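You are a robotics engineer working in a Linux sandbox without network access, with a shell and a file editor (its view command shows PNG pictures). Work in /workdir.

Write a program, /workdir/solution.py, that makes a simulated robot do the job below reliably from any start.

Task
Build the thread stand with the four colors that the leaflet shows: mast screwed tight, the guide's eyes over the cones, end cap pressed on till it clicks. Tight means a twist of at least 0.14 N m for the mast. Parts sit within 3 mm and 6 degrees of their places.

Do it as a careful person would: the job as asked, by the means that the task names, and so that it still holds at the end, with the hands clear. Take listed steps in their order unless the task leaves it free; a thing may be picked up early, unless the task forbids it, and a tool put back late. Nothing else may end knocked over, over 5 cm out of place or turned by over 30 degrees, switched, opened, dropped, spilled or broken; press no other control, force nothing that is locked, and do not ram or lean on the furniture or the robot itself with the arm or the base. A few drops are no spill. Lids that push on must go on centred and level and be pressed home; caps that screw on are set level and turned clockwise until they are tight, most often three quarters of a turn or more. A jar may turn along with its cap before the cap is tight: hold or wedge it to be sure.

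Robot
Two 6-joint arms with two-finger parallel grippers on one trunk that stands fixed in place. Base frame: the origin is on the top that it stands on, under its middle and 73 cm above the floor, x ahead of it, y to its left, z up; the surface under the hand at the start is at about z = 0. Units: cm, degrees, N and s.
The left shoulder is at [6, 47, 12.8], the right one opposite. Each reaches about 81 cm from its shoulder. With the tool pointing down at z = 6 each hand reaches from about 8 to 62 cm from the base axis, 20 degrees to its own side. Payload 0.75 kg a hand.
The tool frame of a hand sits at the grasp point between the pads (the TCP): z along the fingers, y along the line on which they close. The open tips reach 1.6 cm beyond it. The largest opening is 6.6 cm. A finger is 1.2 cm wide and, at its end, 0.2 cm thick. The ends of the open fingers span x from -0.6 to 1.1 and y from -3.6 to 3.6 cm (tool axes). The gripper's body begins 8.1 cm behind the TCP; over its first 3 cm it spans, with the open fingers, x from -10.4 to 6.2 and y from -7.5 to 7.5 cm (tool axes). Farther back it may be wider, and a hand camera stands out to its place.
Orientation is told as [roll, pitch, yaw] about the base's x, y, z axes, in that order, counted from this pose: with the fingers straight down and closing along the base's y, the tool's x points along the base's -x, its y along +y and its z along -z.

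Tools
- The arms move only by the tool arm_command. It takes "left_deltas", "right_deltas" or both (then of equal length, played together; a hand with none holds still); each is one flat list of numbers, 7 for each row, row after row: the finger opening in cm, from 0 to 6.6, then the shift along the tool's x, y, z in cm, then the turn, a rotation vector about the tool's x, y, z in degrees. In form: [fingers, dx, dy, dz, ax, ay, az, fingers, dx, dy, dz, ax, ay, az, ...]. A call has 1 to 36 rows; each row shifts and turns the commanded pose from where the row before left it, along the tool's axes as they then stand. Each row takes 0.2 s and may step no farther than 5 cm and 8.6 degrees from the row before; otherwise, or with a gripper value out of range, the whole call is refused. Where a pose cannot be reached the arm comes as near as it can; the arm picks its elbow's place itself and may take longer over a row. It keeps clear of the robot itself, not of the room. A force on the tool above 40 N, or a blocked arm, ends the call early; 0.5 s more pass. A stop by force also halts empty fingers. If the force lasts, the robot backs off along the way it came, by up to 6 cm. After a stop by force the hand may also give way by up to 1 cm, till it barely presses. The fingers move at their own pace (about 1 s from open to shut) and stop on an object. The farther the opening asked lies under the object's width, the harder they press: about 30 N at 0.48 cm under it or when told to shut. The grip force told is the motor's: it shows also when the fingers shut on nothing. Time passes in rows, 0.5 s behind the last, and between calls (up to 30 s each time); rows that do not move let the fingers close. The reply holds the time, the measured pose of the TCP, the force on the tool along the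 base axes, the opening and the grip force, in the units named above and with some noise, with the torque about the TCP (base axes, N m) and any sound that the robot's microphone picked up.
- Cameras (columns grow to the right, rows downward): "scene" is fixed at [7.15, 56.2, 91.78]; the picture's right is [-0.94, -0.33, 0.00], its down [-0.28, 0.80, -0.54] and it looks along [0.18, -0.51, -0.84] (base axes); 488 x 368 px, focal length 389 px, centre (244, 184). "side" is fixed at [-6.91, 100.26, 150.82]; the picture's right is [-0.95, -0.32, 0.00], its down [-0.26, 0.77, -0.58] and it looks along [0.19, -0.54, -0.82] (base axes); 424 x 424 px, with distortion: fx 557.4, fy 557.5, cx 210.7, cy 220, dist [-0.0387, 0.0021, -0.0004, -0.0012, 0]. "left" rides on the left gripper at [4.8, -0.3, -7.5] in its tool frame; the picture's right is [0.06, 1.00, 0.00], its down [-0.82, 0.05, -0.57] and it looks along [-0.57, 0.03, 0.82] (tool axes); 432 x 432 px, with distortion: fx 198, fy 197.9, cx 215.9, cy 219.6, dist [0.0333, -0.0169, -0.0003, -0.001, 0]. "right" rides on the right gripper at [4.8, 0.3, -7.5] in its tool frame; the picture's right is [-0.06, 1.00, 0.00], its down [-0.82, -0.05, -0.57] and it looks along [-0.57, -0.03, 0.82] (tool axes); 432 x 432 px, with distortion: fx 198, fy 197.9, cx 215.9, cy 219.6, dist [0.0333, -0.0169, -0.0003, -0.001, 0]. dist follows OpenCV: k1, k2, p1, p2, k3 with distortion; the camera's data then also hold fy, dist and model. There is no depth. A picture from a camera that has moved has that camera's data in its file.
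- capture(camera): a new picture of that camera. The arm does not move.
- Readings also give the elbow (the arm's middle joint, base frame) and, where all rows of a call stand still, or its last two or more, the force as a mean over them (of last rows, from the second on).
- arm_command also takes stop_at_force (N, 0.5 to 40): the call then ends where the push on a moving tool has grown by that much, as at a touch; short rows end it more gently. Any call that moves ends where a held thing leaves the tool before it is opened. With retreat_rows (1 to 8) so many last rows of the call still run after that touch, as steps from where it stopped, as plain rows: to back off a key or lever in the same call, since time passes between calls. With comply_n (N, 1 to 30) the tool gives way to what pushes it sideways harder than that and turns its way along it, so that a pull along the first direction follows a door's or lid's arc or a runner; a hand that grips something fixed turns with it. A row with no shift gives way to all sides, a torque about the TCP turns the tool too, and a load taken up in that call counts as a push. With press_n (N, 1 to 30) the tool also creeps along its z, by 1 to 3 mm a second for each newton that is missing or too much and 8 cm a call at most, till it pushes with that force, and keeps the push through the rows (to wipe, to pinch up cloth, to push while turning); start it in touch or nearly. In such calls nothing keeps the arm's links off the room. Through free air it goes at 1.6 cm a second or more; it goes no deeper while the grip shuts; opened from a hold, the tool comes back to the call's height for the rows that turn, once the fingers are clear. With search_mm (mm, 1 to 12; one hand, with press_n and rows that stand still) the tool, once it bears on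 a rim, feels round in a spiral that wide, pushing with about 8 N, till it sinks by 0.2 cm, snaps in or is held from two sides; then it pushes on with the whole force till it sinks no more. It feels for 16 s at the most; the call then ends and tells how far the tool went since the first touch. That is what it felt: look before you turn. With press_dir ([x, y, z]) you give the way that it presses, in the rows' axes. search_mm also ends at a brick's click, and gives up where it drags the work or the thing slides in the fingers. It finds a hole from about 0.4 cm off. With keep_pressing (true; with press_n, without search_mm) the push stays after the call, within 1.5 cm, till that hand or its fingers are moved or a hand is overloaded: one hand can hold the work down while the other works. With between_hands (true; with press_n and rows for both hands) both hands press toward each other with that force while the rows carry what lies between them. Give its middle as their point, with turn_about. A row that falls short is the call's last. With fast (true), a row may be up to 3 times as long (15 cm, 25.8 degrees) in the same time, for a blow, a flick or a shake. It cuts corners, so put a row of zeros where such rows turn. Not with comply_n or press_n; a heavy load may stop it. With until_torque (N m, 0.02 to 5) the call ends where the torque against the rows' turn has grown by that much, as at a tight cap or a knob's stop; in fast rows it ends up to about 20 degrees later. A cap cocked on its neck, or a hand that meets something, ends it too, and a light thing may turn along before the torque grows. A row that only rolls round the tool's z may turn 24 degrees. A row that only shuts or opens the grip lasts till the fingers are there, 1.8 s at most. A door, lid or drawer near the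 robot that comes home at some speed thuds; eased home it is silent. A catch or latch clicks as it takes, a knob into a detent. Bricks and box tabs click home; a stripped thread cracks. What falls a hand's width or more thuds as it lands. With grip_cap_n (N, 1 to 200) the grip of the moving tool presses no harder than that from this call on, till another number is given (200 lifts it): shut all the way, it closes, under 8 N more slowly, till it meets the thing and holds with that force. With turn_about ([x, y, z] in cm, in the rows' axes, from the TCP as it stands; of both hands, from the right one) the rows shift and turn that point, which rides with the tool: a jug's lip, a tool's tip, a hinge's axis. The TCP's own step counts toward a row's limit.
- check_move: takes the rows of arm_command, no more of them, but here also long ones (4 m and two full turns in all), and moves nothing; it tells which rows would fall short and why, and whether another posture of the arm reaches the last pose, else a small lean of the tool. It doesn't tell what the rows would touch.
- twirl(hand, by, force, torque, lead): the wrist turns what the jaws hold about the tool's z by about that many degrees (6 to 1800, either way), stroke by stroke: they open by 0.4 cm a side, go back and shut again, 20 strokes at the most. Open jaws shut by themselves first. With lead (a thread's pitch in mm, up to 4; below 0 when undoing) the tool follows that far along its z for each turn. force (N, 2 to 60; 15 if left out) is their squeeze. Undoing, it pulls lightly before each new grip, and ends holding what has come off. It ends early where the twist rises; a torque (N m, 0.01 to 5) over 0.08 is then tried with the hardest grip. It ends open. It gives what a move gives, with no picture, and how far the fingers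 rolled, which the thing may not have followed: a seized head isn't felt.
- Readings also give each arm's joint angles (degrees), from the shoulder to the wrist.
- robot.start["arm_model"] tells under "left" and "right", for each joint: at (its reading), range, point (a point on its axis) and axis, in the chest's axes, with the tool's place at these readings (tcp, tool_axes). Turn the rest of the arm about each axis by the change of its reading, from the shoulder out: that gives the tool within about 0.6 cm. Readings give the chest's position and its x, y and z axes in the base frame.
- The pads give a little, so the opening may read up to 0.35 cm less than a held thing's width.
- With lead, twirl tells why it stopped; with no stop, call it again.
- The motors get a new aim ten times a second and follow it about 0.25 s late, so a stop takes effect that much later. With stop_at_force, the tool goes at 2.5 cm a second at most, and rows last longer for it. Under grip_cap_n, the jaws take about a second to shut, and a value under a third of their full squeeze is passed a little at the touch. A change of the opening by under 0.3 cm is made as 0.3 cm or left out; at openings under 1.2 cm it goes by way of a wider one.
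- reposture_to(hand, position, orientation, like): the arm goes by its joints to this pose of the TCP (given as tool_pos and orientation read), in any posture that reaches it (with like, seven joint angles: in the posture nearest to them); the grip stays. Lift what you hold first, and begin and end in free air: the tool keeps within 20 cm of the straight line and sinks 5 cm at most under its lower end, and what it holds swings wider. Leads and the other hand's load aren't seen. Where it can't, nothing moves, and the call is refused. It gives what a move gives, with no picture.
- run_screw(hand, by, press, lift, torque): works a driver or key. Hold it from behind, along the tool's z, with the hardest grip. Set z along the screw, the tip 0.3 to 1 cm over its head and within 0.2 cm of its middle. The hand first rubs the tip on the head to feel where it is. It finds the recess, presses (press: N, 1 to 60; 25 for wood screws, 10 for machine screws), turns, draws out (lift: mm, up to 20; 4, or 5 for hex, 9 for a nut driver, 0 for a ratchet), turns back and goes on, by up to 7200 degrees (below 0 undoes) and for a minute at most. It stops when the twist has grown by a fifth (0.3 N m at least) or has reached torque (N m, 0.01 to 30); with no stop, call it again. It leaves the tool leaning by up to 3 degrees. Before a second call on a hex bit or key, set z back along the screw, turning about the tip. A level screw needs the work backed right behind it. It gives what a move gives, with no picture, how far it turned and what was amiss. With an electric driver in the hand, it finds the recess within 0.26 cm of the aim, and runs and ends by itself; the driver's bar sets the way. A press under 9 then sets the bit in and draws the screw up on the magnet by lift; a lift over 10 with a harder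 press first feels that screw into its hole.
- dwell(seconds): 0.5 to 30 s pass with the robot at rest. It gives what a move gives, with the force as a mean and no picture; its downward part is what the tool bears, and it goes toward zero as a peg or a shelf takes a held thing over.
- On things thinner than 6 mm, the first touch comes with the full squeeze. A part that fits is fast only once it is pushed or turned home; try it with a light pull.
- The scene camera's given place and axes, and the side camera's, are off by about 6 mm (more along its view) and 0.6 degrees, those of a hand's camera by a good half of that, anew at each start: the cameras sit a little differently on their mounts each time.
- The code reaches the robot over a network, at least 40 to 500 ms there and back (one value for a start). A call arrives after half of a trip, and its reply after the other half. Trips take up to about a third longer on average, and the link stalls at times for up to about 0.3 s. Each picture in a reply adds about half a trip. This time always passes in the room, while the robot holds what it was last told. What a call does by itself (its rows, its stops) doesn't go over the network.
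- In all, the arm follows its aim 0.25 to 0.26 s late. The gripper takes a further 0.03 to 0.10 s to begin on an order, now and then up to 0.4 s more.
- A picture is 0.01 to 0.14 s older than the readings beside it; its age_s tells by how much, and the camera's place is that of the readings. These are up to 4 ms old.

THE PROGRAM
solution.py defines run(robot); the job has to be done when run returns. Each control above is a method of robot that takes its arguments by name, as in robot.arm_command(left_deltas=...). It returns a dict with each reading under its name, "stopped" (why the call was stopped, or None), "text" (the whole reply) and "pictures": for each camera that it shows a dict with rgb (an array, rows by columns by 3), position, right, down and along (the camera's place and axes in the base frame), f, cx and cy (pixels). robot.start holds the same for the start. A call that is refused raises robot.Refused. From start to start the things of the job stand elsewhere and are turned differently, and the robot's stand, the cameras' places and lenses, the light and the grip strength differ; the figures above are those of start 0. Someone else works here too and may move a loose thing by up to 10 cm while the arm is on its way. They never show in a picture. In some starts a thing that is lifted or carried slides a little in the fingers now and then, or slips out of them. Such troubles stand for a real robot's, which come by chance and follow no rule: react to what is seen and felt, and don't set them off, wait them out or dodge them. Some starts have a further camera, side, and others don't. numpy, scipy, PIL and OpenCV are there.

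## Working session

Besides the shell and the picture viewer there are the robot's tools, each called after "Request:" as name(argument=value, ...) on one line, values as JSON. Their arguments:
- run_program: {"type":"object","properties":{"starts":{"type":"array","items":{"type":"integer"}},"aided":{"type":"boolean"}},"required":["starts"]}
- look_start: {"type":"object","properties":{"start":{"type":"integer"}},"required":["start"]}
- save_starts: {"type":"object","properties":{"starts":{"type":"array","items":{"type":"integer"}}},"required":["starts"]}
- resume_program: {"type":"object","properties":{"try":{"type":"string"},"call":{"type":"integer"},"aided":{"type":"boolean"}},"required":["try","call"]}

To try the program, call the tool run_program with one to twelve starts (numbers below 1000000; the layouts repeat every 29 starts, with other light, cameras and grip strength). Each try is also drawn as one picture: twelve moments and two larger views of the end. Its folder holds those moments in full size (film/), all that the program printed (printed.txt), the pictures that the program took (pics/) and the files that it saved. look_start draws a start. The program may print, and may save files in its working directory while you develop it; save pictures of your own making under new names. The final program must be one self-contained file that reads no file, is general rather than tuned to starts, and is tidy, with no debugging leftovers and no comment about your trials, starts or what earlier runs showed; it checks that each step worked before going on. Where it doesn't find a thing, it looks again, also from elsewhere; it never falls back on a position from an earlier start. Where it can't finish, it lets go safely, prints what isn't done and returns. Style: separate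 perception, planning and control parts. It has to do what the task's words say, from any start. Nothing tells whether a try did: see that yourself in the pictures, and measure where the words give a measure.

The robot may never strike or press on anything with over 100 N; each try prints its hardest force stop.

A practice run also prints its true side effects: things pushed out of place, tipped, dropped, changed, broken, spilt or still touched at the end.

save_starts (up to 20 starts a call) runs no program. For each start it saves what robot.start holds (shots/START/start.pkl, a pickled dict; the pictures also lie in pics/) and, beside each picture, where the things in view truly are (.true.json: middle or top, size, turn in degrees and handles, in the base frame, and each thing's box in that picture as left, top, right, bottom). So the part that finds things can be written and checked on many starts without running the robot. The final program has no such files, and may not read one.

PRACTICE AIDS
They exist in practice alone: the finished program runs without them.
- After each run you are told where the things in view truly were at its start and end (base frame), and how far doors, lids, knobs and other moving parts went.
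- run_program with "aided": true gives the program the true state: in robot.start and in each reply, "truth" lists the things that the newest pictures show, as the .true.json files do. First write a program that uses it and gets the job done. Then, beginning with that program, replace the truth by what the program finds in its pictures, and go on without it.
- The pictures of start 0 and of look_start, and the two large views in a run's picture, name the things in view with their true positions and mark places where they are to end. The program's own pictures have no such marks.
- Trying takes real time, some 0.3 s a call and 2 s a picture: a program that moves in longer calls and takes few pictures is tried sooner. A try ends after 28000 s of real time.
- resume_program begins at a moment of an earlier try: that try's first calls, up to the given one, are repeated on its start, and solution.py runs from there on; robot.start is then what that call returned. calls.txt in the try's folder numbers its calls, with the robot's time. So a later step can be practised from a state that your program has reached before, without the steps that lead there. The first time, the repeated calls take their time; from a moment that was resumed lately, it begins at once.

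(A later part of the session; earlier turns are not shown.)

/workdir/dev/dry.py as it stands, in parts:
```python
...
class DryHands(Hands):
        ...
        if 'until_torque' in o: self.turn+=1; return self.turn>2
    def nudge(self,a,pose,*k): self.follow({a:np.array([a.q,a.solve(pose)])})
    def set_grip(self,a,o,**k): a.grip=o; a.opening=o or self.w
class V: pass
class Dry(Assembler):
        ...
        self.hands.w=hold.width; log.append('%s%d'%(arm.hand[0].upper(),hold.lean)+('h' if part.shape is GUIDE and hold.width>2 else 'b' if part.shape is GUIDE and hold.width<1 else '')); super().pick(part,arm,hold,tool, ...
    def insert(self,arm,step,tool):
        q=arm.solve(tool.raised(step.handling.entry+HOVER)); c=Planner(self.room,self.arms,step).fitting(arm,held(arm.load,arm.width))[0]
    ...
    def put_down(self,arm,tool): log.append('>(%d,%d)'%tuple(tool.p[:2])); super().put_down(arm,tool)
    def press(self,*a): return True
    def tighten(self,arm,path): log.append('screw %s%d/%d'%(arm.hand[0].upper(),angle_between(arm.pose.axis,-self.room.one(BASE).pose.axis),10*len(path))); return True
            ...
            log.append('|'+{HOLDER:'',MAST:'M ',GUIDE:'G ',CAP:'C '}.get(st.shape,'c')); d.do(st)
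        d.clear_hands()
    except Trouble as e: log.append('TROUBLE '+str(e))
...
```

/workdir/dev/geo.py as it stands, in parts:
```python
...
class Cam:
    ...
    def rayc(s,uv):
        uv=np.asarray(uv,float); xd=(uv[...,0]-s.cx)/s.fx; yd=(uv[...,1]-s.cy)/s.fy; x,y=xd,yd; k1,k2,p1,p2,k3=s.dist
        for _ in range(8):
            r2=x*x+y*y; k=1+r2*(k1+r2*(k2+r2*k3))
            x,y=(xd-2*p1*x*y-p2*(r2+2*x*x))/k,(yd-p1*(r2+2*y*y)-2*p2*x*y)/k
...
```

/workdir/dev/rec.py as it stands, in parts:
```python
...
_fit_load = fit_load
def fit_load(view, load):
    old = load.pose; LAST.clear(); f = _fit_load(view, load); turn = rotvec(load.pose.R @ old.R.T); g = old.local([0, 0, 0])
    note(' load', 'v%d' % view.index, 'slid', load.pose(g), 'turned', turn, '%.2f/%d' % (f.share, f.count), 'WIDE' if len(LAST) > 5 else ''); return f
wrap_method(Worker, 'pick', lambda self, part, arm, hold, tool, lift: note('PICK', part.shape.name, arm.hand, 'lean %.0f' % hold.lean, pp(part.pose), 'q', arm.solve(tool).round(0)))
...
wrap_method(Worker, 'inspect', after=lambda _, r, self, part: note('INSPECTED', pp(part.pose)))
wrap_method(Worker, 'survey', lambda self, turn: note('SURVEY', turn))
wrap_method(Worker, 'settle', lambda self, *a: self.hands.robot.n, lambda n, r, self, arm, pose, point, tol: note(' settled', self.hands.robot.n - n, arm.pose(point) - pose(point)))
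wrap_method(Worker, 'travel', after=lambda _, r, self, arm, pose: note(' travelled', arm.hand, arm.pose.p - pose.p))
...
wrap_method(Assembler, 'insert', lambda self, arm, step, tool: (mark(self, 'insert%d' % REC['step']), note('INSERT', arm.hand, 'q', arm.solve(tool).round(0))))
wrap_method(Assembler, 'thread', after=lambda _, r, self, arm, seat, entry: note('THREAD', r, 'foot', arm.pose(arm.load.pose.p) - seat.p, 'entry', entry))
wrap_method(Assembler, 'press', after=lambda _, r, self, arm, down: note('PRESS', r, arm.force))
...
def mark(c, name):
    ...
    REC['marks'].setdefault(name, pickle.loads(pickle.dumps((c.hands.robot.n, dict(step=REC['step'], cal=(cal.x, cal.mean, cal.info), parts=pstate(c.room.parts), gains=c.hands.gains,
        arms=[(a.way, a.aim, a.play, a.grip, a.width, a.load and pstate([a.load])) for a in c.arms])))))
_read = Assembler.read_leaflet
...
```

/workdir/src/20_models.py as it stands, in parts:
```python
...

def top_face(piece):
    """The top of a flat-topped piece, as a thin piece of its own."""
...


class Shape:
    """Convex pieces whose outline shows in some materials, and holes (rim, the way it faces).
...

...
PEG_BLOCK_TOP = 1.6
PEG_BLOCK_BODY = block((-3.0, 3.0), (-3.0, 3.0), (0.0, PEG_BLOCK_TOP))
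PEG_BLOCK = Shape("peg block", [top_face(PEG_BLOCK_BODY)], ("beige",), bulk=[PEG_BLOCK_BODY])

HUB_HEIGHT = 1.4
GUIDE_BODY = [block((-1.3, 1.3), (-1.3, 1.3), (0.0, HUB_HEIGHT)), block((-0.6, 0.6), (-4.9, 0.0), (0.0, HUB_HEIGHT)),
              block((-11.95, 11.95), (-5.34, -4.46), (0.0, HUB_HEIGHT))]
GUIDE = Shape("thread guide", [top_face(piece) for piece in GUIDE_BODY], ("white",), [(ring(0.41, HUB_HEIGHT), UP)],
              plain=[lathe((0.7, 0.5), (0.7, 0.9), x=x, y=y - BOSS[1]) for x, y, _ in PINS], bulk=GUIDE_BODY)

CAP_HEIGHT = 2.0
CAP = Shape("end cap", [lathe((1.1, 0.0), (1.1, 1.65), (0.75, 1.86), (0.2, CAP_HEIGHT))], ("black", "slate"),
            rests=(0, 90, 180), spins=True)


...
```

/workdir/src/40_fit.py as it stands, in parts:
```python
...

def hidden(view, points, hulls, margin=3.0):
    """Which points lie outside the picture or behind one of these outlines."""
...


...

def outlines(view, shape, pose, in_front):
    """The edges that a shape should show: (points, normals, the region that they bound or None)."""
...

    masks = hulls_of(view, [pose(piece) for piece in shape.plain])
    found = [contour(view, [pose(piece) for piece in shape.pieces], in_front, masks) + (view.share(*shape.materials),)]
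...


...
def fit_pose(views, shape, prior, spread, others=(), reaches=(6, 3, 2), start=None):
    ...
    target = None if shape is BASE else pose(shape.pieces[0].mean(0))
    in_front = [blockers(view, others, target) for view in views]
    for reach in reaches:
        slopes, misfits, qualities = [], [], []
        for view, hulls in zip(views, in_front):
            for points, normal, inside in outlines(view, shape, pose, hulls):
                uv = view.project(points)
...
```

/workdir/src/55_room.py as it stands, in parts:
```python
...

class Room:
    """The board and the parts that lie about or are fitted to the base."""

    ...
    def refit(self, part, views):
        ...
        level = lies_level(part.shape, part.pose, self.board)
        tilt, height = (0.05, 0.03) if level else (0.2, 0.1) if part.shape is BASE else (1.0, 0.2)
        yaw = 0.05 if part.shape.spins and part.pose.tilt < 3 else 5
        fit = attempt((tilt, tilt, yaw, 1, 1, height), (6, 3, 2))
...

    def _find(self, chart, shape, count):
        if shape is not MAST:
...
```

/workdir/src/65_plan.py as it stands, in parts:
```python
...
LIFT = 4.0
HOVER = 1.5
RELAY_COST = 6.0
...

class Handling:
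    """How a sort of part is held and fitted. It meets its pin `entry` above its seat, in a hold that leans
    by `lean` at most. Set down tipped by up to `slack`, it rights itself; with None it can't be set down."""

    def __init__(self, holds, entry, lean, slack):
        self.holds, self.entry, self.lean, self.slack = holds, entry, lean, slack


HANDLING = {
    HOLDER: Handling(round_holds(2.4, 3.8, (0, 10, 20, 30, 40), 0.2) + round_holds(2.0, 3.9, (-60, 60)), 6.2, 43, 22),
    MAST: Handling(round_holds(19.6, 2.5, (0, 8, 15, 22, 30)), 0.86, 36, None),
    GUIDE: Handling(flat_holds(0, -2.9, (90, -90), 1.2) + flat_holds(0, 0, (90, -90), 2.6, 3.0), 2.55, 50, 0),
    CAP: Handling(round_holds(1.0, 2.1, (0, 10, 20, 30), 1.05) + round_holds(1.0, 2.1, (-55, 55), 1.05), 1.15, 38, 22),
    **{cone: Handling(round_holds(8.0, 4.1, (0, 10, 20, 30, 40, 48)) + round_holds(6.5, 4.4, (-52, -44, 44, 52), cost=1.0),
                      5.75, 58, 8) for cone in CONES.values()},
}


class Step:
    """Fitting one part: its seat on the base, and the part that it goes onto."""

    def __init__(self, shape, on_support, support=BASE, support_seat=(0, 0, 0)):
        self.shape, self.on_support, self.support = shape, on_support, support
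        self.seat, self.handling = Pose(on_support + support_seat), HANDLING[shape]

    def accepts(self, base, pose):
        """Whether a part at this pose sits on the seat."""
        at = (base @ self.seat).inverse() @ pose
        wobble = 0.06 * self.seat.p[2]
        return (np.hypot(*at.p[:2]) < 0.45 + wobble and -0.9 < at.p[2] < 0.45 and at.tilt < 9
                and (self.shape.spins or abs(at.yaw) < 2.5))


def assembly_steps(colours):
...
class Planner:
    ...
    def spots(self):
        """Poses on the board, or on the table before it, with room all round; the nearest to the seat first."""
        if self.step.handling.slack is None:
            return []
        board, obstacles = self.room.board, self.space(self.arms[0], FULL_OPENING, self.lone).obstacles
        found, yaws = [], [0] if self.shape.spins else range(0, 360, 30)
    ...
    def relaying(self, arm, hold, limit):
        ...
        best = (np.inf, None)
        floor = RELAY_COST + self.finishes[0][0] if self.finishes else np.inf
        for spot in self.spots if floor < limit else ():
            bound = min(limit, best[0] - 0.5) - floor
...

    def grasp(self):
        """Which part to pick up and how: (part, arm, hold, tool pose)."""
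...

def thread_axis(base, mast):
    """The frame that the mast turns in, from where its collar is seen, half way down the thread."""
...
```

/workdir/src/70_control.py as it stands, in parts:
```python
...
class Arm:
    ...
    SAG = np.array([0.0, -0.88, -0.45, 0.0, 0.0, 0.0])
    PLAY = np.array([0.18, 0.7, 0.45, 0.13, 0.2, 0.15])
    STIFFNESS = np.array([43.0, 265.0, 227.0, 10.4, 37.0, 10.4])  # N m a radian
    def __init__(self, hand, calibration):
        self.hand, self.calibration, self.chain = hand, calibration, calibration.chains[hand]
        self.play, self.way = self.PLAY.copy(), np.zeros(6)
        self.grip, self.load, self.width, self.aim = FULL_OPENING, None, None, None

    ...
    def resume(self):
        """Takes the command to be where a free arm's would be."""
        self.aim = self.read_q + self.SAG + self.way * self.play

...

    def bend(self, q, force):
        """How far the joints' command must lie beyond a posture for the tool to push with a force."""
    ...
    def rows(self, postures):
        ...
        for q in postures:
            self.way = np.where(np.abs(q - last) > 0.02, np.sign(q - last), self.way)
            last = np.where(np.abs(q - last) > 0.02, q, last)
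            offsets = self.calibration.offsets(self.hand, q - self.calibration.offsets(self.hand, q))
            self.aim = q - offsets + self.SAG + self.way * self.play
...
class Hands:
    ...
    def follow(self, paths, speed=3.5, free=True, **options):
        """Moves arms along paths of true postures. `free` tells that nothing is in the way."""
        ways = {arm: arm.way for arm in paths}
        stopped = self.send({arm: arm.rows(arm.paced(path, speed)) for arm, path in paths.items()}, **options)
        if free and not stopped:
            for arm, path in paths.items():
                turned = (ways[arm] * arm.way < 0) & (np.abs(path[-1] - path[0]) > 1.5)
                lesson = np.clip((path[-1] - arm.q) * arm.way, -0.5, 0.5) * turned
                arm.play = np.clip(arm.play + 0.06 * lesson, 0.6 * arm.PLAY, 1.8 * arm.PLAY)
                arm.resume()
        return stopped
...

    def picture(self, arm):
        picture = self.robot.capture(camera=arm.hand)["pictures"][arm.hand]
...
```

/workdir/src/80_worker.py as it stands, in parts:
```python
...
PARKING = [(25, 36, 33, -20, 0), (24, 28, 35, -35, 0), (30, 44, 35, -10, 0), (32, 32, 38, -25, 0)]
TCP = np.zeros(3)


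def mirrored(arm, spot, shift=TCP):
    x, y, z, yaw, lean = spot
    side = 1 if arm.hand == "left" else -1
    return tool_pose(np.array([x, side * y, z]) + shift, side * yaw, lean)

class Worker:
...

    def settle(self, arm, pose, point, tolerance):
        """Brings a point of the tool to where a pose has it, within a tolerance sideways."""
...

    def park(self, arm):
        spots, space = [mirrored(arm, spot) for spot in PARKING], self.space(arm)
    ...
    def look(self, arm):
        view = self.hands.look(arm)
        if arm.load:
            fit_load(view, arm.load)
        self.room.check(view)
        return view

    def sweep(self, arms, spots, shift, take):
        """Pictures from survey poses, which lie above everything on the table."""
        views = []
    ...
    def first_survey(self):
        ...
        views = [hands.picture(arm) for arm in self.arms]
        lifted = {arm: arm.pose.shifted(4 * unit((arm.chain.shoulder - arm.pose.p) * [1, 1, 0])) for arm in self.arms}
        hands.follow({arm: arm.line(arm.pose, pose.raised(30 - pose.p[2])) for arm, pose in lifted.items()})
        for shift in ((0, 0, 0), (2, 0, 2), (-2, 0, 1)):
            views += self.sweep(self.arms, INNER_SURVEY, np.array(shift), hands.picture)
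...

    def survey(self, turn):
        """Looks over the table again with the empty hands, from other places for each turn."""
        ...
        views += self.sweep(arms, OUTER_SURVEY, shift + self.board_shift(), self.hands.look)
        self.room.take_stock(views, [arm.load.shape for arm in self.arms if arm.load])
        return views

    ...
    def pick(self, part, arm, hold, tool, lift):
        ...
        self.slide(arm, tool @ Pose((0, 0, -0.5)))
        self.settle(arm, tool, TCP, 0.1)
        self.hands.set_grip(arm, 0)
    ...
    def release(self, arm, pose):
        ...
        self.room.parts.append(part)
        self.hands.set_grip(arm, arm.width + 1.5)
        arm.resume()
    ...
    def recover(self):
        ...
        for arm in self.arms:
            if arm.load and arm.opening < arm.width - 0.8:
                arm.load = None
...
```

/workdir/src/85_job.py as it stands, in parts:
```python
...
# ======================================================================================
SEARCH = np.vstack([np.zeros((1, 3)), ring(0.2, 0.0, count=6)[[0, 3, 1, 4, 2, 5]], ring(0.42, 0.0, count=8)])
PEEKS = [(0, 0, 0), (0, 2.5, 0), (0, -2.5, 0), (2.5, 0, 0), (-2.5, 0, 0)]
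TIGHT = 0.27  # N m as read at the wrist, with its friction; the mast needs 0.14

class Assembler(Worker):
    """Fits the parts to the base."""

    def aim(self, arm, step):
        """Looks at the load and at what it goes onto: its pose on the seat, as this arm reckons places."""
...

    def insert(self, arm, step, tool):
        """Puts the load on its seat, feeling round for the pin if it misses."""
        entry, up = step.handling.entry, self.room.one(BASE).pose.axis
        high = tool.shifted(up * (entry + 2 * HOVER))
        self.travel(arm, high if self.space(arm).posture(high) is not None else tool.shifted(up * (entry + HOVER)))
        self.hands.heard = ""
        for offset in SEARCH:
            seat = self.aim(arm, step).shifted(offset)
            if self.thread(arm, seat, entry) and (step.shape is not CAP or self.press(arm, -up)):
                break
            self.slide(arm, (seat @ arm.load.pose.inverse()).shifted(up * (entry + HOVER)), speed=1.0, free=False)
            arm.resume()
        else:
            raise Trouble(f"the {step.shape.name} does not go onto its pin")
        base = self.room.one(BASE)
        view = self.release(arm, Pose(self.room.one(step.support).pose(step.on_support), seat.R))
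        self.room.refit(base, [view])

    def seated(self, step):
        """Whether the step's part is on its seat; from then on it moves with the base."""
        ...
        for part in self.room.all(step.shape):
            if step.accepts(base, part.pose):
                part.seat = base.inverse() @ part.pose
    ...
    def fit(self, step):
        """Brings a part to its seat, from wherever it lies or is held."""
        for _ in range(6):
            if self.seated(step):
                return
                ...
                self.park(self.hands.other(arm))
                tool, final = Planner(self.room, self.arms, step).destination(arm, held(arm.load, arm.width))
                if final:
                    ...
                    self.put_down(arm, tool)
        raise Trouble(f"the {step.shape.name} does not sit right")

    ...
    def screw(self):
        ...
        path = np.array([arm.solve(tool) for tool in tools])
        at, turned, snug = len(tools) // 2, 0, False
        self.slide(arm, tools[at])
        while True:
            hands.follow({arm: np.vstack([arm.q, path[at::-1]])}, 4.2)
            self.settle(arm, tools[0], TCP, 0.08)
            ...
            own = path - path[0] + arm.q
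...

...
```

```bash
cd /workdir && cp -r src src_old_023 && python3 - <<'E'
import re
def sub(f,a,b,cnt=1):
    t=open('src/'+f).read(); assert t.count(a)>=1,(f,a); assert cnt!=1 or t.count(a)==1,(f,a,t.count(a)); open('src/'+f,'w').write(t.replace(a,b))
def between(f,a,b,new):
    t=open('src/'+f).read(); i=t.index(a); j=t.index(b,i) if b else len(t); open('src/'+f,'w').write(t[:i]+new+t[j:])
# models
between('20_models.py','GUIDE_BODY =','CAP_HEIGHT =','''GUIDE = Shape("thread guide",
              [block((-1.3, 1.3), (-1.3, 1.3), (0.0, HUB_HEIGHT)), block((-0.6, 0.6), (-4.9, 0.0), (0.1, 1.3)),
               np.vstack([block((-11.95, 11.95), (-5.4, -4.4), (0.1, 1.3)), block((-11.95, 11.95), (-5.3, -4.5), (0.0, 1.4))])],
              ("white", "slate"), [(ring(0.46, HUB_HEIGHT), UP)],
              plain=[lathe((0.7, 1.1), (0.7, 1.3), x=x, y=y - BOSS[1]) for x, y, _ in PINS])

''')
between('20_models.py','def top_face','class Shape','')
between('20_models.py','PEG_BLOCK_BODY =','HUB_HEIGHT =','''PEG_BLOCK = Shape("peg block", [block((-3.0, 3.0), (-3.0, 3.0), (PEG_BLOCK_TOP - 0.01, PEG_BLOCK_TOP))], ("beige",),
                  bulk=[block((-3.0, 3.0), (-3.0, 3.0), (0.0, PEG_BLOCK_TOP))])

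''')
# fit
sub('40_fit.py','''def hidden(view,''','''def look_alike_hulls(view, shape, others):
    """Outlines of the parts against which a shape doesn't stand out."""
    return hulls_of(view, [part.pose(piece) for part in others for piece in part.shape.pieces
                           if part.shape is not LEAFLET and set(shape.materials) & set(part.shape.materials)])


def hidden(view,''')
sub('40_fit.py','def outlines(view, shape, pose, in_front):','def outlines(view, shape, pose, in_front, alike):')
sub('40_fit.py','masks = hulls_of(view, [pose(piece) for piece in shape.plain])','masks = alike + hulls_of(view, [pose(piece) for piece in shape.plain])')
sub('40_fit.py','in_front = [blockers(view, others, target) for view in views]','obstructions = [(blockers(view, others, target), look_alike_hulls(view, shape, others)) for view in views]')
sub('40_fit.py','''zip(views, in_front):
            for points, normal, inside in outlines(view, shape, pose, hulls):''','''zip(views, obstructions):
            for points, normal, inside in outlines(view, shape, pose, *hulls):''')
# room
between('55_room.py','def fit_load','class Room','''def contrast(view, shape, pose):
    """How much more of a shape's materials shows just inside its outline than just outside."""
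    points, normals = contour(view, [pose(piece) for piece in shape.pieces], finger_hulls(view), spacing=8)
    across = view.project(points)[:, None] + normals[:, None] * np.array([[-12], [-6], [6], [12]])
    return np.sum(sample(view.share(*shape.materials), across) @ [1, 1, -1, -1]) / (len(points) + 5)


def likely_slips(view, shape, prior, pads):
    """The poses into which a held part has most likely slid or pivoted."""
    along, closing = view.tool.R.T[:2]
    pivots = [0] if shape is MAST else range(-90, 91, 10)
    poses = [prior.shifted(along * side - prior.axis * sink).turned(closing * pivot, pads)
             for pivot in pivots for sink in np.arange(-1.0, 4.1, 0.5) for side in (-0.6, 0, 0.6)]
    poses.sort(key=lambda pose: -contrast(view, shape, pose))
    if shape is MAST:
        return [pose.turned(closing * pivot, pads) for pose in poses[:2] for pivot in range(-30, 31, 2)]
    return poses[:10]


def fit_load(view, load):
    """Finds a held part in the hand's picture; it may have slid or pivoted between the pads."""
    prior, pads = view.tool @ load.pose, view.tool([0, 0, 0.5])
    spread = (3, 3, 0.01, 1, 1, 0.3) if load.shape is MAST else (3, 3, 3, 0.3, 0.3, 0.3)
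    starts = [prior] + [prior.turned(turn, pads) for turn in ring(1.0, 0.0, count=4) if load.shape is MAST]
    fit = best_fit(fit_pose([view], load.shape, prior, spread, start=start) for start in starts)
    if fit.share < 0.75:
        wide = best_fit(fit_pose([view], load.shape, start, spread, reaches=WIDE_SEARCH)
                        for start in likely_slips(view, load.shape, prior, pads))
        fit = wide if wide.holds(0.6) and wide.grade > fit.grade + 0.1 else fit
    if fit.holds(0.45, 20):
        load.pose = view.tool.inverse() @ fit.pose
    view.carried = [Part(load.shape, view.tool @ load.pose)]
    return fit.holds(0.45, 20)


''')
between('55_room.py','    def _find(self',None,'''    def _find_on_pin(self, views, shape, poses):
        """Adds a part that sits on a pin, in about one of these poses."""
        if any(flat_distance(part.pose.p, poses[0].p) < 2.5 for part in self.all(shape)):
            return
        views, spread = nearest_views(views, poses[0](shape.pieces[0].mean(0)), 7), (3, 3, 2, 0.15, 0.15, 0.4)
        fit = best_fit(fit_pose(views, shape, pose, spread, self.parts, WIDE_SEARCH[1:]) for pose in poses)
        if fit.holds(0.6):
            self.parts.append(Part(shape, fit.pose))

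    def _find_base(self, chart):
        fitted = [part for part in self.parts if part.seat]
        self.parts = [part for part in self.parts if not part.seat]
        self.parts += [Part(BASE, fit.pose) for fit in find_parts(chart, self, BASE, 1)] + fitted
        if fitted:
            self.place(self.one(BASE), self.one(BASE).pose)

    def take_stock(self, views, held=(), step=None):
        """Keeps the parts that the views bear out and searches them for the rest. The part of the
        step that is under way may be on its pin."""
        def missing(shape):
            return INVENTORY[shape] - len(self.all(shape)) - held.count(shape)

        self.parts = [part for part in self.parts if self._confirm(part, views)]
        middle = self.board.p[1]
        chart = MaterialMap(views, (8, middle - 62), (72, middle + 62))
        for shape in INVENTORY:
            if step and shape is step.shape and missing(shape):
                self._find_on_pin(views, shape, step.stations(self.one(BASE).pose))
            if not missing(shape):
                continue
            if shape is BASE:
                self._find_base(chart)
            elif shape is MAST:
                for block in self.all(PEG_BLOCK):
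                    self._find_on_pin(views, MAST, [block.pose.raised(PEG_BLOCK_TOP)])
            else:
                self.parts += [Part(shape, fit.pose) for fit in find_parts(chart, self, shape, missing(shape))]
''')
# plan
sub('65_plan.py','HOVER = 1.5','HOVER = 1.6')
between('65_plan.py','class Handling','class Step','''class Handling:
    """How a sort of part is held and fitted. It meets its pin `entry` above its seat and goes on if it is
    within `play` of it, in a hold that leans by `lean` at most. Set down tipped by up to `slack`, it rights itself."""

    def __init__(self, holds, entry, play, lean, slack):
        self.holds, self.entry, self.play, self.lean, self.slack = holds, entry, play, lean, slack


HANDLING = {
    HOLDER: Handling(round_holds(2.4, 3.8, (0, 10, 20, 30, 40), 0.2) + round_holds(2.0, 3.9, (-60, 60)), 6.2, 0.18, 43, 22),
    MAST: Handling(round_holds(19.6, 2.5, (0, 8, 15, 22, 30)), 0.86, 0.11, 36, 0),
    GUIDE: Handling(flat_holds(0, -2.9, (90, -90), 1.2) + flat_holds(0, 0, (90, -90), 2.6, 3.0), 2.55, 0.14, 50, 0),
    CAP: Handling(round_holds(1.0, 2.1, (0, 10, 20, 30), 1.05) + round_holds(1.0, 2.1, (-55, 55), 1.05), 1.15, 0.16, 38, 22),
    **{cone: Handling(round_holds(7.2, 4.4, (0, 10, 20, 30, 40, 48)) + round_holds(6.5, 4.4, (-52, -44, 44, 52), cost=1.0),
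                      5.75, 0.5, 58, 8) for cone in CONES.values()},
}


class Search:
    """Where a pin may really be, as offsets from where it is seen, after each miss."""
    OFFSETS = block(np.linspace(-0.8, 0.8, 41), np.linspace(-0.8, 0.8, 41), (0,))

    def __init__(self, play):
        self.play, self.odds = play, (1 + np.sum(self.OFFSETS ** 2, 1) / (1.5 * play) ** 2) ** -2

    def missed(self, offset):
        self.odds *= 1 - 0.7 * np.exp(-np.sum((self.OFFSETS - offset)[:, :2] ** 2, 1) / self.play ** 2)

    def likeliest(self):
        return self.OFFSETS[ndimage.gaussian_filter(self.odds.reshape(41, 41), 2.5).argmax()]


''')
sub('65_plan.py','''    def accepts(self, base, pose):''','''    def stations(self, base):
        """Poses of the part on its pin, from the seat upward."""
        return [base @ self.seat.raised(height) for height in np.arange(0, self.handling.entry, 1.0)]

    def accepts(self, base, pose):''')
sub('65_plan.py','''        if self.step.handling.slack is None:
            return []
''','')
sub('65_plan.py','if self.finishes else np.inf\n        for spot','if self.finishes and self.shape is not MAST else np.inf\n        for spot')
sub('65_plan.py','''    def grasp(self):''','''    def aside(self, arm, hold):
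        """A tool pose that sets a held part down on any free spot."""
        for spot in self.spots:
            tool = self.setting(arm, hold, spot, np.inf)[1]
            if tool:
                return tool
        raise Trouble(f"there is no room to set the {self.shape.name} down")

    def grasp(self):''')
# control
sub('70_control.py','PLAY = np.array([0.18, 0.7, 0.45, 0.13, 0.2, 0.15])','PLAY = np.array([0.16, 0.75, 0.38, 0.17, 0.17, 0.16])\n    FINE = np.array([0.0, 0.3, 0.3, 1.0, 1.0, 0.0])  # how fit each joint is for small steps')
sub('70_control.py','        self.play, self.way = self.PLAY.copy(), np.zeros(6)\n        self.grip, self.load, self.width, self.aim = FULL_OPENING, None, None, None','        self.way, self.aim = np.zeros(6), None\n        self.grip, self.load, self.width = FULL_OPENING, None, None')
sub('70_control.py','self.way * self.play','self.way * self.PLAY',0)
sub('70_control.py','''    def bend(self, q, force):''','''    def steer(self, q, point):
        """The joints' steps for each cm that a point of the tool is to go along x, y and z."""
        tool, axes, joints = self.chain.forward(q)
        return self.FINE[:, None] * np.linalg.pinv(Chain.jacobian(axes, joints, tool(point))[3:] * self.FINE)

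    def bend(self, q, force):''')
sub('70_control.py','''            self.way = np.where(np.abs(q - last) > 0.02, np.sign(q - last), self.way)
            last = np.where(np.abs(q - last) > 0.02, q, last)
''','''            moves = np.abs(q - last) > 0.15 * self.PLAY
            self.way, last = np.where(moves, np.sign(q - last), self.way), np.where(moves, q, last)
''')
between('70_control.py','        ways = {arm: arm.way','    def set_grip','''        stopped = self.send({arm: arm.rows(arm.paced(path, speed)) for arm, path in paths.items()}, **options)
        if free and not stopped:
            for arm in paths:
                arm.resume()
        return stopped

''')
between('70_control.py','    def nudge','    def picture','''    def nudge(self, arm, shift, point):
        """A small step of a point of the tool. It goes most of the way sideways, so as not to overshoot."""
        q, arm.way = arm.q, arm.way * (arm.FINE > 0)
        self.follow({arm: np.array([q, q + arm.steer(q, point) @ (shift * [0.8, 0.8, 1.0])])})

''')
# worker
between('80_worker.py','    def settle','    def park','''    def settle(self, arm, pose, tolerance):
        """Brings the fingers to where a pose has them, within a tolerance sideways."""
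        for _ in range(4):
            miss = pose.p - arm.pose.p
            if np.hypot(*miss[:2]) < tolerance and abs(miss[2]) < 0.2:
                return
            self.hands.nudge(arm, miss, (0, 0, 0))

''')
sub('80_worker.py','TCP = np.zeros(3)\n','')
sub('80_worker.py','shift=TCP','shift=(0, 0, 0)')
sub('80_worker.py','self.settle(arm, tool, TCP, 0.1)','self.settle(arm, tool, 0.18)')
sub('80_worker.py','''        if arm.load:
            fit_load(view, arm.load)
''','''        if arm.load:
            if arm.opening < EMPTY:
                raise Trouble(f"the {arm.load.shape.name} has slipped out of the fingers")
            if fit_load(view, arm.load):
                arm.width = arm.opening
            arm.load.doubted = abs(arm.opening - arm.width) > 0.15
''')
sub('80_worker.py','\n\n\ndef mirrored','\nEMPTY = 0.4  # fingers shut farther than this hold nothing\n\n\ndef mirrored')
between('80_worker.py','        lifted = {arm','        for shift in','''        hands.follow({arm: joint_path([arm.q, arm.q - [0, 10, 0, 0, 0, 0]]) for arm in self.arms})
''')
sub('80_worker.py','def survey(self, turn):','def survey(self, turn, step=None):')
sub('80_worker.py','for arm in self.arms if arm.load])\n        return views','for arm in self.arms if arm.load], step)\n        return views')
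sub('80_worker.py','if arm.load and arm.opening < arm.width - 0.8:','if arm.opening < EMPTY:')
sub('80_worker.py','self.hands.set_grip(arm, arm.width + 1.5)','self.hands.set_grip(arm, arm.opening + 1.5)')
# job
sub('85_job.py','SEARCH = np.vstack([np.zeros((1, 3)), ring(0.2, 0.0, count=6)[[0, 3, 1, 4, 2, 5]], ring(0.42, 0.0, count=8)])\n','')
sub('85_job.py','\n\n\nclass Assembler','''
FEELING_STEP = 0.22


def has_slid(before, after):
    """Whether two poses of a held part differ by more than their measuring does."""
    change = before.inverse() @ after
    return abs(change.p[2]) > 0.4 or change.tilt > 6


class Assembler''')
between('85_job.py','    def thread','    def press','''    def feel(self, arm, top, up, play):
        """Lowers the load in small steps, keeping its foot centred, past the tool pose `top` at which it
        meets its pin. Returns whether it went on, and how far off centre it was when it last went freely."""
        foot, q = arm.load.pose.p, arm.solve(top)
        if q is None:
            raise Trouble("the pin is out of reach")
        down = arm.steer(q, foot) @ -up
        self.hands.follow({arm: np.array([arm.q, q - HOVER * down, q - 0.6 * down])}, 1.0)
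        lag, pauses, miss = 0.0, 3, arm.pose(foot) - top(foot)
        while lag < 0.25 and miss @ up > -0.5:
            height, side = miss @ up, miss - up * (miss @ up)
            if lag < 0.1:
                offset = side
            pause = pauses > 0 and np.linalg.norm(side) > 0.65 * play and -0.05 < height < 0.4
            pauses, step = pauses - pause, 0.0 if pause else FEELING_STEP
            self.hands.nudge(arm, -side - up * step, foot)
            miss = arm.pose(foot) - top(foot)
            lag = max(0.0, lag + 0.73 * step - (height - miss @ up))
        return lag < 0.25, offset

    def lower(self, arm, seat):
        """Takes a load that has gone onto its pin down to its seat; tells whether it got there."""
        before = arm.load.pose
        self.look(arm)
        if arm.load.doubted or has_slid(before, arm.load.pose):
            return False
        side = seat.local(arm.pose(before.p))[:2]
        self.slide(arm, seat @ Pose((*side, -0.3)) @ before.inverse(), speed=0.9, free=False)
        return seat.local(arm.pose(before.p))[2] < 0.8

''')
between('85_job.py','    def insert','        base = self.room.one(BASE)\n        view','''    def insert(self, arm, step, tool):
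        """Puts the load on its seat, feeling round for the pin if it misses, unless it slides in the fingers."""
        handling, up, planned = step.handling, self.room.one(BASE).pose.axis, arm.load.pose
        high = tool.shifted(up * (handling.entry + 2 * HOVER))
        self.travel(arm, high if self.space(arm).posture(high) is not None else high.shifted(-up * HOVER))
        search, self.hands.heard = Search(handling.play), ""
        for _ in range(16):
            seat, aimed = self.aim(arm, step), search.likeliest()
            if arm.load.doubted or has_slid(planned, arm.load.pose):
                return
            top = (seat @ arm.load.pose.inverse()).shifted(aimed + up * handling.entry)
            on, offset = self.feel(arm, top, up, handling.play)
            if on and self.lower(arm, seat) and (step.shape is not CAP or self.press(arm, -up)):
                break
            search.missed(aimed + offset)
            self.slide(arm, arm.pose.shifted(up * (HOVER + (top.p - arm.pose.p) @ up)), speed=1.0)
        else:
            raise Trouble(f"the {step.shape.name} does not go onto its pin")
''')
sub('85_job.py','            if step.accepts(base, part.pose):','            if step.accepts(base, part.pose) and (step.shape is not CAP or self.clicked()):')
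sub('85_job.py','for _ in range(6):\n            if self.seated','for _ in range(8):\n            if self.seated')
between('85_job.py','                tool, final =','        raise Trouble(f"the {step.shape.name} does not sit','''                planner, hold = Planner(self.room, self.arms, step), held(arm.load, arm.width)
                tool, final = (planner.aside(arm, hold), False) if arm.load.doubted else planner.destination(arm, hold)
                if final:
                    self.insert(arm, step, tool)
                else:
                    self.put_down(arm, tool)
''')
sub('85_job.py','self.settle(arm, tools[0], TCP, 0.08)','self.settle(arm, tools[0], 0.12)')
sub('85_job.py','''            tight = snug and self.tighten(arm, own)
            snug = snug ^ (not tight) if snug else hands.follow({arm: own}, 4.2, free=False, until_torque=0.1)
''','''            if snug:
                tight = snug = self.tighten(arm, own)
            else:
                snug = hands.follow({arm: own}, 4.2, free=False, until_torque=0.1)
''')
sub('85_job.py','at, turned, snug = len(tools) // 2, 0, False','at, turned, snug, tight = len(tools) // 2, 0, False, False')
sub('85_job.py','        while True:\n            hands.follow({arm: np.vstack','        while not tight and turned < 9 * 360:\n            hands.follow({arm: np.vstack')
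sub('85_job.py','''            if tight or turned > 9 * 360:
                break
''','')
sub('85_job.py','self.survey(attempt - 1)','self.survey(attempt - 1, step)')
sub('85_job.py','''    def clear_hands(self):
        """Sets down what is still held and parks both arms."""
        self.recover()
''','''    def clear_hands(self, step):
        """Sets down what is still held for a step, and parks both arms."""
        self.recover()
        for arm in [arm for arm in self.arms if arm.load]:
            self.put_down(arm, Planner(self.room, self.arms, step).aside(arm, held(arm.load, arm.width)))
''')
sub('90_run.py','assembler.clear_hands()','assembler.clear_hands(steps[0] if steps else None)')
E
python3 - <<'E'
def sub(f,a,b):
    t=open(f).read(); assert a in t,a; open(f,'w').write(t.replace(a,b))
f='/workdir/dev/rec.py'
sub(f,"f = _fit_load(view, load)","ok = _fit_load(view, load); f = best_fit(LAST)")
sub(f,"'WIDE' if len(LAST) > 5 else ''); return f","'WIDE' if len(LAST) > 5 else '', '' if ok else 'LOST', 'g%.2f' % view.opening); return ok")
sub(f,"lambda self, turn: note('SURVEY', turn)","lambda self, turn, step=None: note('SURVEY', turn)")
sub(f,"lambda n, r, self, arm, pose, point, tol: note(' settled', self.hands.robot.n - n, arm.pose(point) - pose(point))","lambda n, r, self, arm, pose, tol: note(' settled', self.hands.robot.n - n, arm.pose.p - pose.p)")
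sub(f,"wrap_method(Assembler, 'thread', after=lambda _, r, self, arm, seat, entry: note('THREAD', r, 'foot', arm.pose(arm.load.pose.p) - seat.p, 'entry', entry))",
"""TRACE = []
def _nudge(*a): TRACE.append(a[-3].pose(a[-1]))
wrap_method(Hands, 'nudge', _nudge)
def _feel(_, r, self, arm, top, up, play):
    T = np.array(TRACE + [arm.pose(arm.load.pose.p)]) - top(arm.load.pose.p); h = T @ up
    note('FEEL', r[0], 'off', r[1][:2], 'h', h, 'side', np.linalg.norm(T - h[:, None] * up, axis=1), 'Fz', arm.force[2])
wrap_method(Assembler, 'feel', lambda *a: TRACE.clear(), _feel)
wrap_method(Search, 'likeliest', after=lambda _, r, self: r.any() and note('AIMED', r))
wrap_method(Assembler, 'lower', after=lambda _, r, self, arm, seat: note('LOWER', r, seat.local(arm.pose(arm.load.pose.p)), 'F', arm.force))""")
sub(f,"(a.way, a.aim, a.play, a.grip, a.width, a.load and","(a.way, a.aim, None, a.grip, a.width, a.load and")
f='/workdir/dev/dry.py'
sub(f,"def nudge(self,a,pose,*k): self.follow({a:np.array([a.q,a.solve(pose)])})\n    ","")
sub(f,"d.clear_hands()","d.clear_hands(None)")
sub(f,"def press(self,*a): return True","def press(self,*a): self.hands.heard='snap'; return True")
E
cat > dev/t55.py <<'E'
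from S import *
for run in('023_start0','023_start9','023_start12'):
    L,V=load(run)
    for v in V:
        if v.carried:
            c=v.carried[0]; v.carried=[]; ld=Part(c.shape,v.tool.inverse()@c.pose); old=ld.pose; t=time.time(); ok=fit_load(v,ld); ch=old.inverse()@ld.pose
            f=fit_pose([v],c.shape,v.tool@ld.pose,(.01,)*6,reaches=(2,))
            if f.share<.8 or ch.tilt>2 or np.linalg.norm(ch.p)>.2 or time.time()-t>1: print(run,v.index,c.shape.name,ok,'%.2f/%d'%(f.share,f.count),ch.p,'%.1f'%ch.tilt,'%.1fs'%(time.time()-t))
    for name,idx,old,new in L['fits']:
        if name in('black cone','thread guide','mast','end cap') and len(idx)==1:
            v=V[idx[0]]; r=Room.__new__(Room); r.parts=v.parts; r.calibration=type('C',(),{'board':Pose(*v.board)}); p=r.all(SHAPES[name])[0]; p.pose=Pose(*old); ok=r.refit(p,[v]); f=fit_pose([v],p.shape,p.pose,(.01,)*6,r.others(p),reaches=(2,))
            print('  ',run,idx,name,ok,'%.2f/%d'%(f.share,f.count),pp(p.pose))
E
cd dev && python3 t55.py
```

```text
023_start0 19 cone holder True 0.00/0 [0. 0. 0.] 0.0 0.1s
023_start0 25 cone holder True 0.00/0 [-0.  0.  0.] 0.0 0.0s
023_start0 26 cone holder True 0.00/0 [-0.    0.   -0.01] 0.3 0.0s
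023_start0 44 cone holder False 0.11/9 [0. 0. 0.] 0.0 0.8s
023_start0 53 cone holder False 0.15/12 [0. 0. 0.] 0.0 0.8s
023_start9 19 cone holder True 0.00/0 [ 0. -0.  0.] 0.0 0.0s
023_start9 23 cone holder True 0.00/0 [0. 0. 0.] 0.1 0.0s
023_start9 27 cone holder True 0.00/0 [ 0. -0.  0.] 0.0 0.0s
023_start9 31 cone holder True 0.00/0 [0. 0. 0.] 0.0 0.0s
023_start9 36 blue cone True 0.79/68 [0. 0. 0.] 0.0 0.0s
023_start9 39 blue cone True 0.74/63 [-0.   -0.    0.01] 0.0 0.0s
023_start9 40 blue cone True 0.72/63 [ 0. -0.  0.] 0.0 0.0s
023_start9 44 white cone True 0.00/0 [-0.    0.   -0.01] 0.1 0.0s
023_start9 47 black cone True 0.00/0 [-0.16  0.05 -2.98] 0.7 0.6s
023_start9 48 black cone True 0.80/77 [-0.09  0.15 -2.99] 0.8 0.5s
023_start9 49 black cone True 0.81/89 [-0.98 -0.34 -2.95] 6.6 0.6s
023_start9 50 black cone True 0.80/87 [ 1.09 -0.06 -1.69] 8.0 0.6s
023_start9 65 thread guide True 0.56/27 [ 0.01 -0.09  0.02] 1.3 0.1s
023_start9 66 thread guide True 0.00/0 [ 0.02 -0.1   0.03] 1.6 0.1s
023_start9 72 end cap True 0.00/0 [ 0.    0.   -0.01] 0.4 0.0s
   023_start9 [46] black cone True 0.93/114 p[ 44.44 -26.13   0.88] t0.0/-129 y-0.0
   023_start9 [52] black cone False 0.48/10 p[27.67  2.85  2.96] t0.0/-88 y40.2
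   023_start9 [57] mast True 0.96/67 p[27.87 46.46  2.55] t0.1/-16 y89.3
   023_start9 [60] mast True 0.98/65 p[33.92  6.61  4.32] t0.2/-150 y44.5
   023_start9 [61] mast True 0.97/70 p[33.92  6.62  4.34] t0.2/-146 y44.6
   023_start9 [62] mast True 1.00/42 p[33.96  6.51  3.74] t0.2/175 y-90.5
   023_start9 [63] thread guide True 0.95/296 p[46.52  6.45  0.92] t0.9/-151 y-90.5
   023_start9 [65] mast False 0.72/13 p[33.99  6.5   3.83] t0.3/-165 y-90.5
   023_start9 [66] mast True 0.98/40 p[33.98  6.55  3.8 ] t0.4/179 y-90.5
   023_start9 [67] thread guide True 1.00/196 p[33.94  6.51 23.71] t4.7/179 y-90.1
   023_start9 [71] end cap True 0.91/40 p[40.89 42.6   0.89] t0.0/-176 y0.0
   023_start9 [73] thread guide True 0.99/163 p[33.92  6.52 23.77] t3.2/-178 y-90.1
   023_start9 [74] end cap False 0.11/2 p[33.69  6.64 25.7 ] t0.1/-132 y-8.2
023_start12 19 cone holder True 0.00/0 [-0. -0.  0.] 0.0 0.0s
023_start12 24 cone holder True 0.00/0 [-0.  0.  0.] 0.0 0.0s
023_start12 27 cone holder True 0.00/0 [-0. -0.  0.] 0.0 0.0s
023_start12 29 cone holder True 0.00/0 [-0.  0.  0.] 0.0 0.0s
023_start12 33 cone holder True 0.00/0 [ 0. -0.  0.] 0.2 0.8s
023_start12 36 blue cone True 0.00/0 [-0. -0. -0.] 0.0 0.0s
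023_start12 84 thread guide True 0.54/7 [-0.04  0.21 -0.09] 0.8 0.1s
023_start12 85 thread guide True 0.00/0 [ 0.04  0.13 -0.13] 0.6 1.2s
   023_start12 [44] black cone True 0.96/106 p[ 38.82 -38.45   0.89] t0.0/-173 y0.0
   023_start12 [47] black cone True 1.00/26 p[27.23 -1.83  3.12] t0.2/-117 y59.6
   023_start12 [68] mast True 1.00/79 p[26.92 41.77  2.51] t0.2/-59 y-179.8
   023_start12 [76] mast True 0.95/74 p[33.52  2.12  4.26] t0.1/-101 y137.1
   023_start12 [77] mast True 0.97/70 p[33.53  2.1   4.27] t0.1/-76 y137.1
   023_start12 [78] mast True 0.94/64 p[33.52  2.02  3.77] t0.1/-57 y-89.6
   023_start12 [79] thread guide True 0.96/301 p[46.09  2.01  0.87] t0.0/-177 y-89.8
   023_start12 [82] thread guide True 0.94/302 p[43.46 26.03  0.87] t0.0/175 y-89.9
   023_start12 [83] thread guide True 0.96/270 p[43.53 26.03  0.83] t0.0/-168 y-89.9
   023_start12 [85] mast True 0.93/62 p[33.49  2.    3.81] t0.1/-71 y-89.7
   023_start12 [86] thread guide True 0.88/212 p[33.73  1.93 23.45] t2.4/-175 y-88.6
```

```bash
cd /workdir && python3 - <<'E'
def sub(f,a,b):
    t=open('src/'+f).read(); assert t.count(a)==1,(f,a); open('src/'+f,'w').write(t.replace(a,b))
sub('40_fit.py','set(shape.materials) & set(part.shape.materials)','shape.materials[0] in part.shape.materials')
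sub('55_room.py',"        tilt, height = (0.05, 0.03) if level else (0.2, 0.1) if part.shape is BASE else (1.0, 0.2)\n","        tilt, height = (0.05, 0.03) if level else {BASE: (0.2, 0.1), GUIDE: (5.0, 0.2)}.get(part.shape, (1.0, 0.2))\n")
E
cat > dev/t51.py <<'E'
from S import *
L,V=load('023_start9'); L2,V2=load('023_start12'); L0,V0=load('023_start0')
def marked(v,p,others,half=50,n=500,gain=1.3,at=None):
    c=v.project(p.middle if at is None else p.pose(at)); sc=n/2/half
    M=np.array([[sc,0,n/2-c[0]*sc],[0,sc,n/2-c[1]*sc]]); im=cv2.warpAffine(bgr(v,1,gain),M,(n,n),flags=cv2.INTER_CUBIC)
    for P,nr,ins in outlines(v,p.shape,p.pose,blockers(v,others,p.middle),look_alike_hulls(v,p.shape,others)):
        uv=v.project(P); off,q=find_edges(v,uv,nr,ins,2); ok=(abs(off)<1)&(q>.3)
        for m,col in ((ok,(0,255,0)),(~ok&(q>.3),(0,0,255)),(q<=.3,(255,0,255))): dots(im,((uv[m]-c)*sc+n/2+.5)/2-.5,col,2)
    return im
if __name__=='__main__':
  ims=[]
  for v in (V[52],V2[47]):
    p=[p for p in v.parts if p.shape is CONES['black']][0]; ims.append(marked(v,p,[q for q in v.parts if q is not p],at=UP*9))
  for v in (V0[44],V0[53]):
    c=v.carried[0]; v.carried=[]; P=likely_slips(v,c.shape,c.pose,v.tool([0,0,.5])); print([round(contrast(v,c.shape,p),2) for p in P],[round((c.pose.inverse()@p).tilt) for p in P])
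    F=[fit_pose([v],c.shape,p,(3,3,3,.3,.3,.3),reaches=WIDE_SEARCH) for p in P]; print(['%.2f/%d'%(f.share,f.count) for f in F]); f=best_fit(F); print(pp(v.tool.inverse()@f.pose),pp(v.tool.inverse()@c.pose))
    ims.append(marked(v,Part(c.shape,f.pose),[],90))
  cv2.imwrite('/workdir/v/m.png',np.hstack(ims))
E
cd dev && python3 t51.py
```

```text
[np.float64(1.13), np.float64(1.08), np.float64(1.04), np.float64(1.04), np.float64(1.03), np.float64(1.01), np.float64(1.01), np.float64(1.0), np.float64(0.99), np.float64(0.97)] [40, 40, 60, 50, 80, 50, 40, 50, 40, 60]
['0.32/35', '0.31/34', '0.27/24', '0.32/30', '0.25/30', '0.31/30', '0.28/31', '0.16/15', '0.31/34', '0.26/23']
p[-1.67  0.04  2.93] t143.0/0 y-137.1 p[0.8  0.02 2.11] t168.5/-179 y-142.7
[np.float64(1.38), np.float64(1.35), np.float64(1.24), np.float64(1.22), np.float64(1.18), np.float64(1.17), np.float64(1.17), np.float64(1.16), np.float64(1.15), np.float64(1.13)] [30, 30, 40, 30, 30, 30, 20, 20, 20, 40]
['0.21/29', '0.30/43', '0.31/40', '0.16/23', '0.59/68', '0.30/36', '0.22/27', '0.49/56', '0.19/26', '0.61/71']
p[ 1.33 -0.    2.21] t136.1/-173 y-133.0 p[0.8  0.02 2.11] t168.5/-179 y-142.7
```

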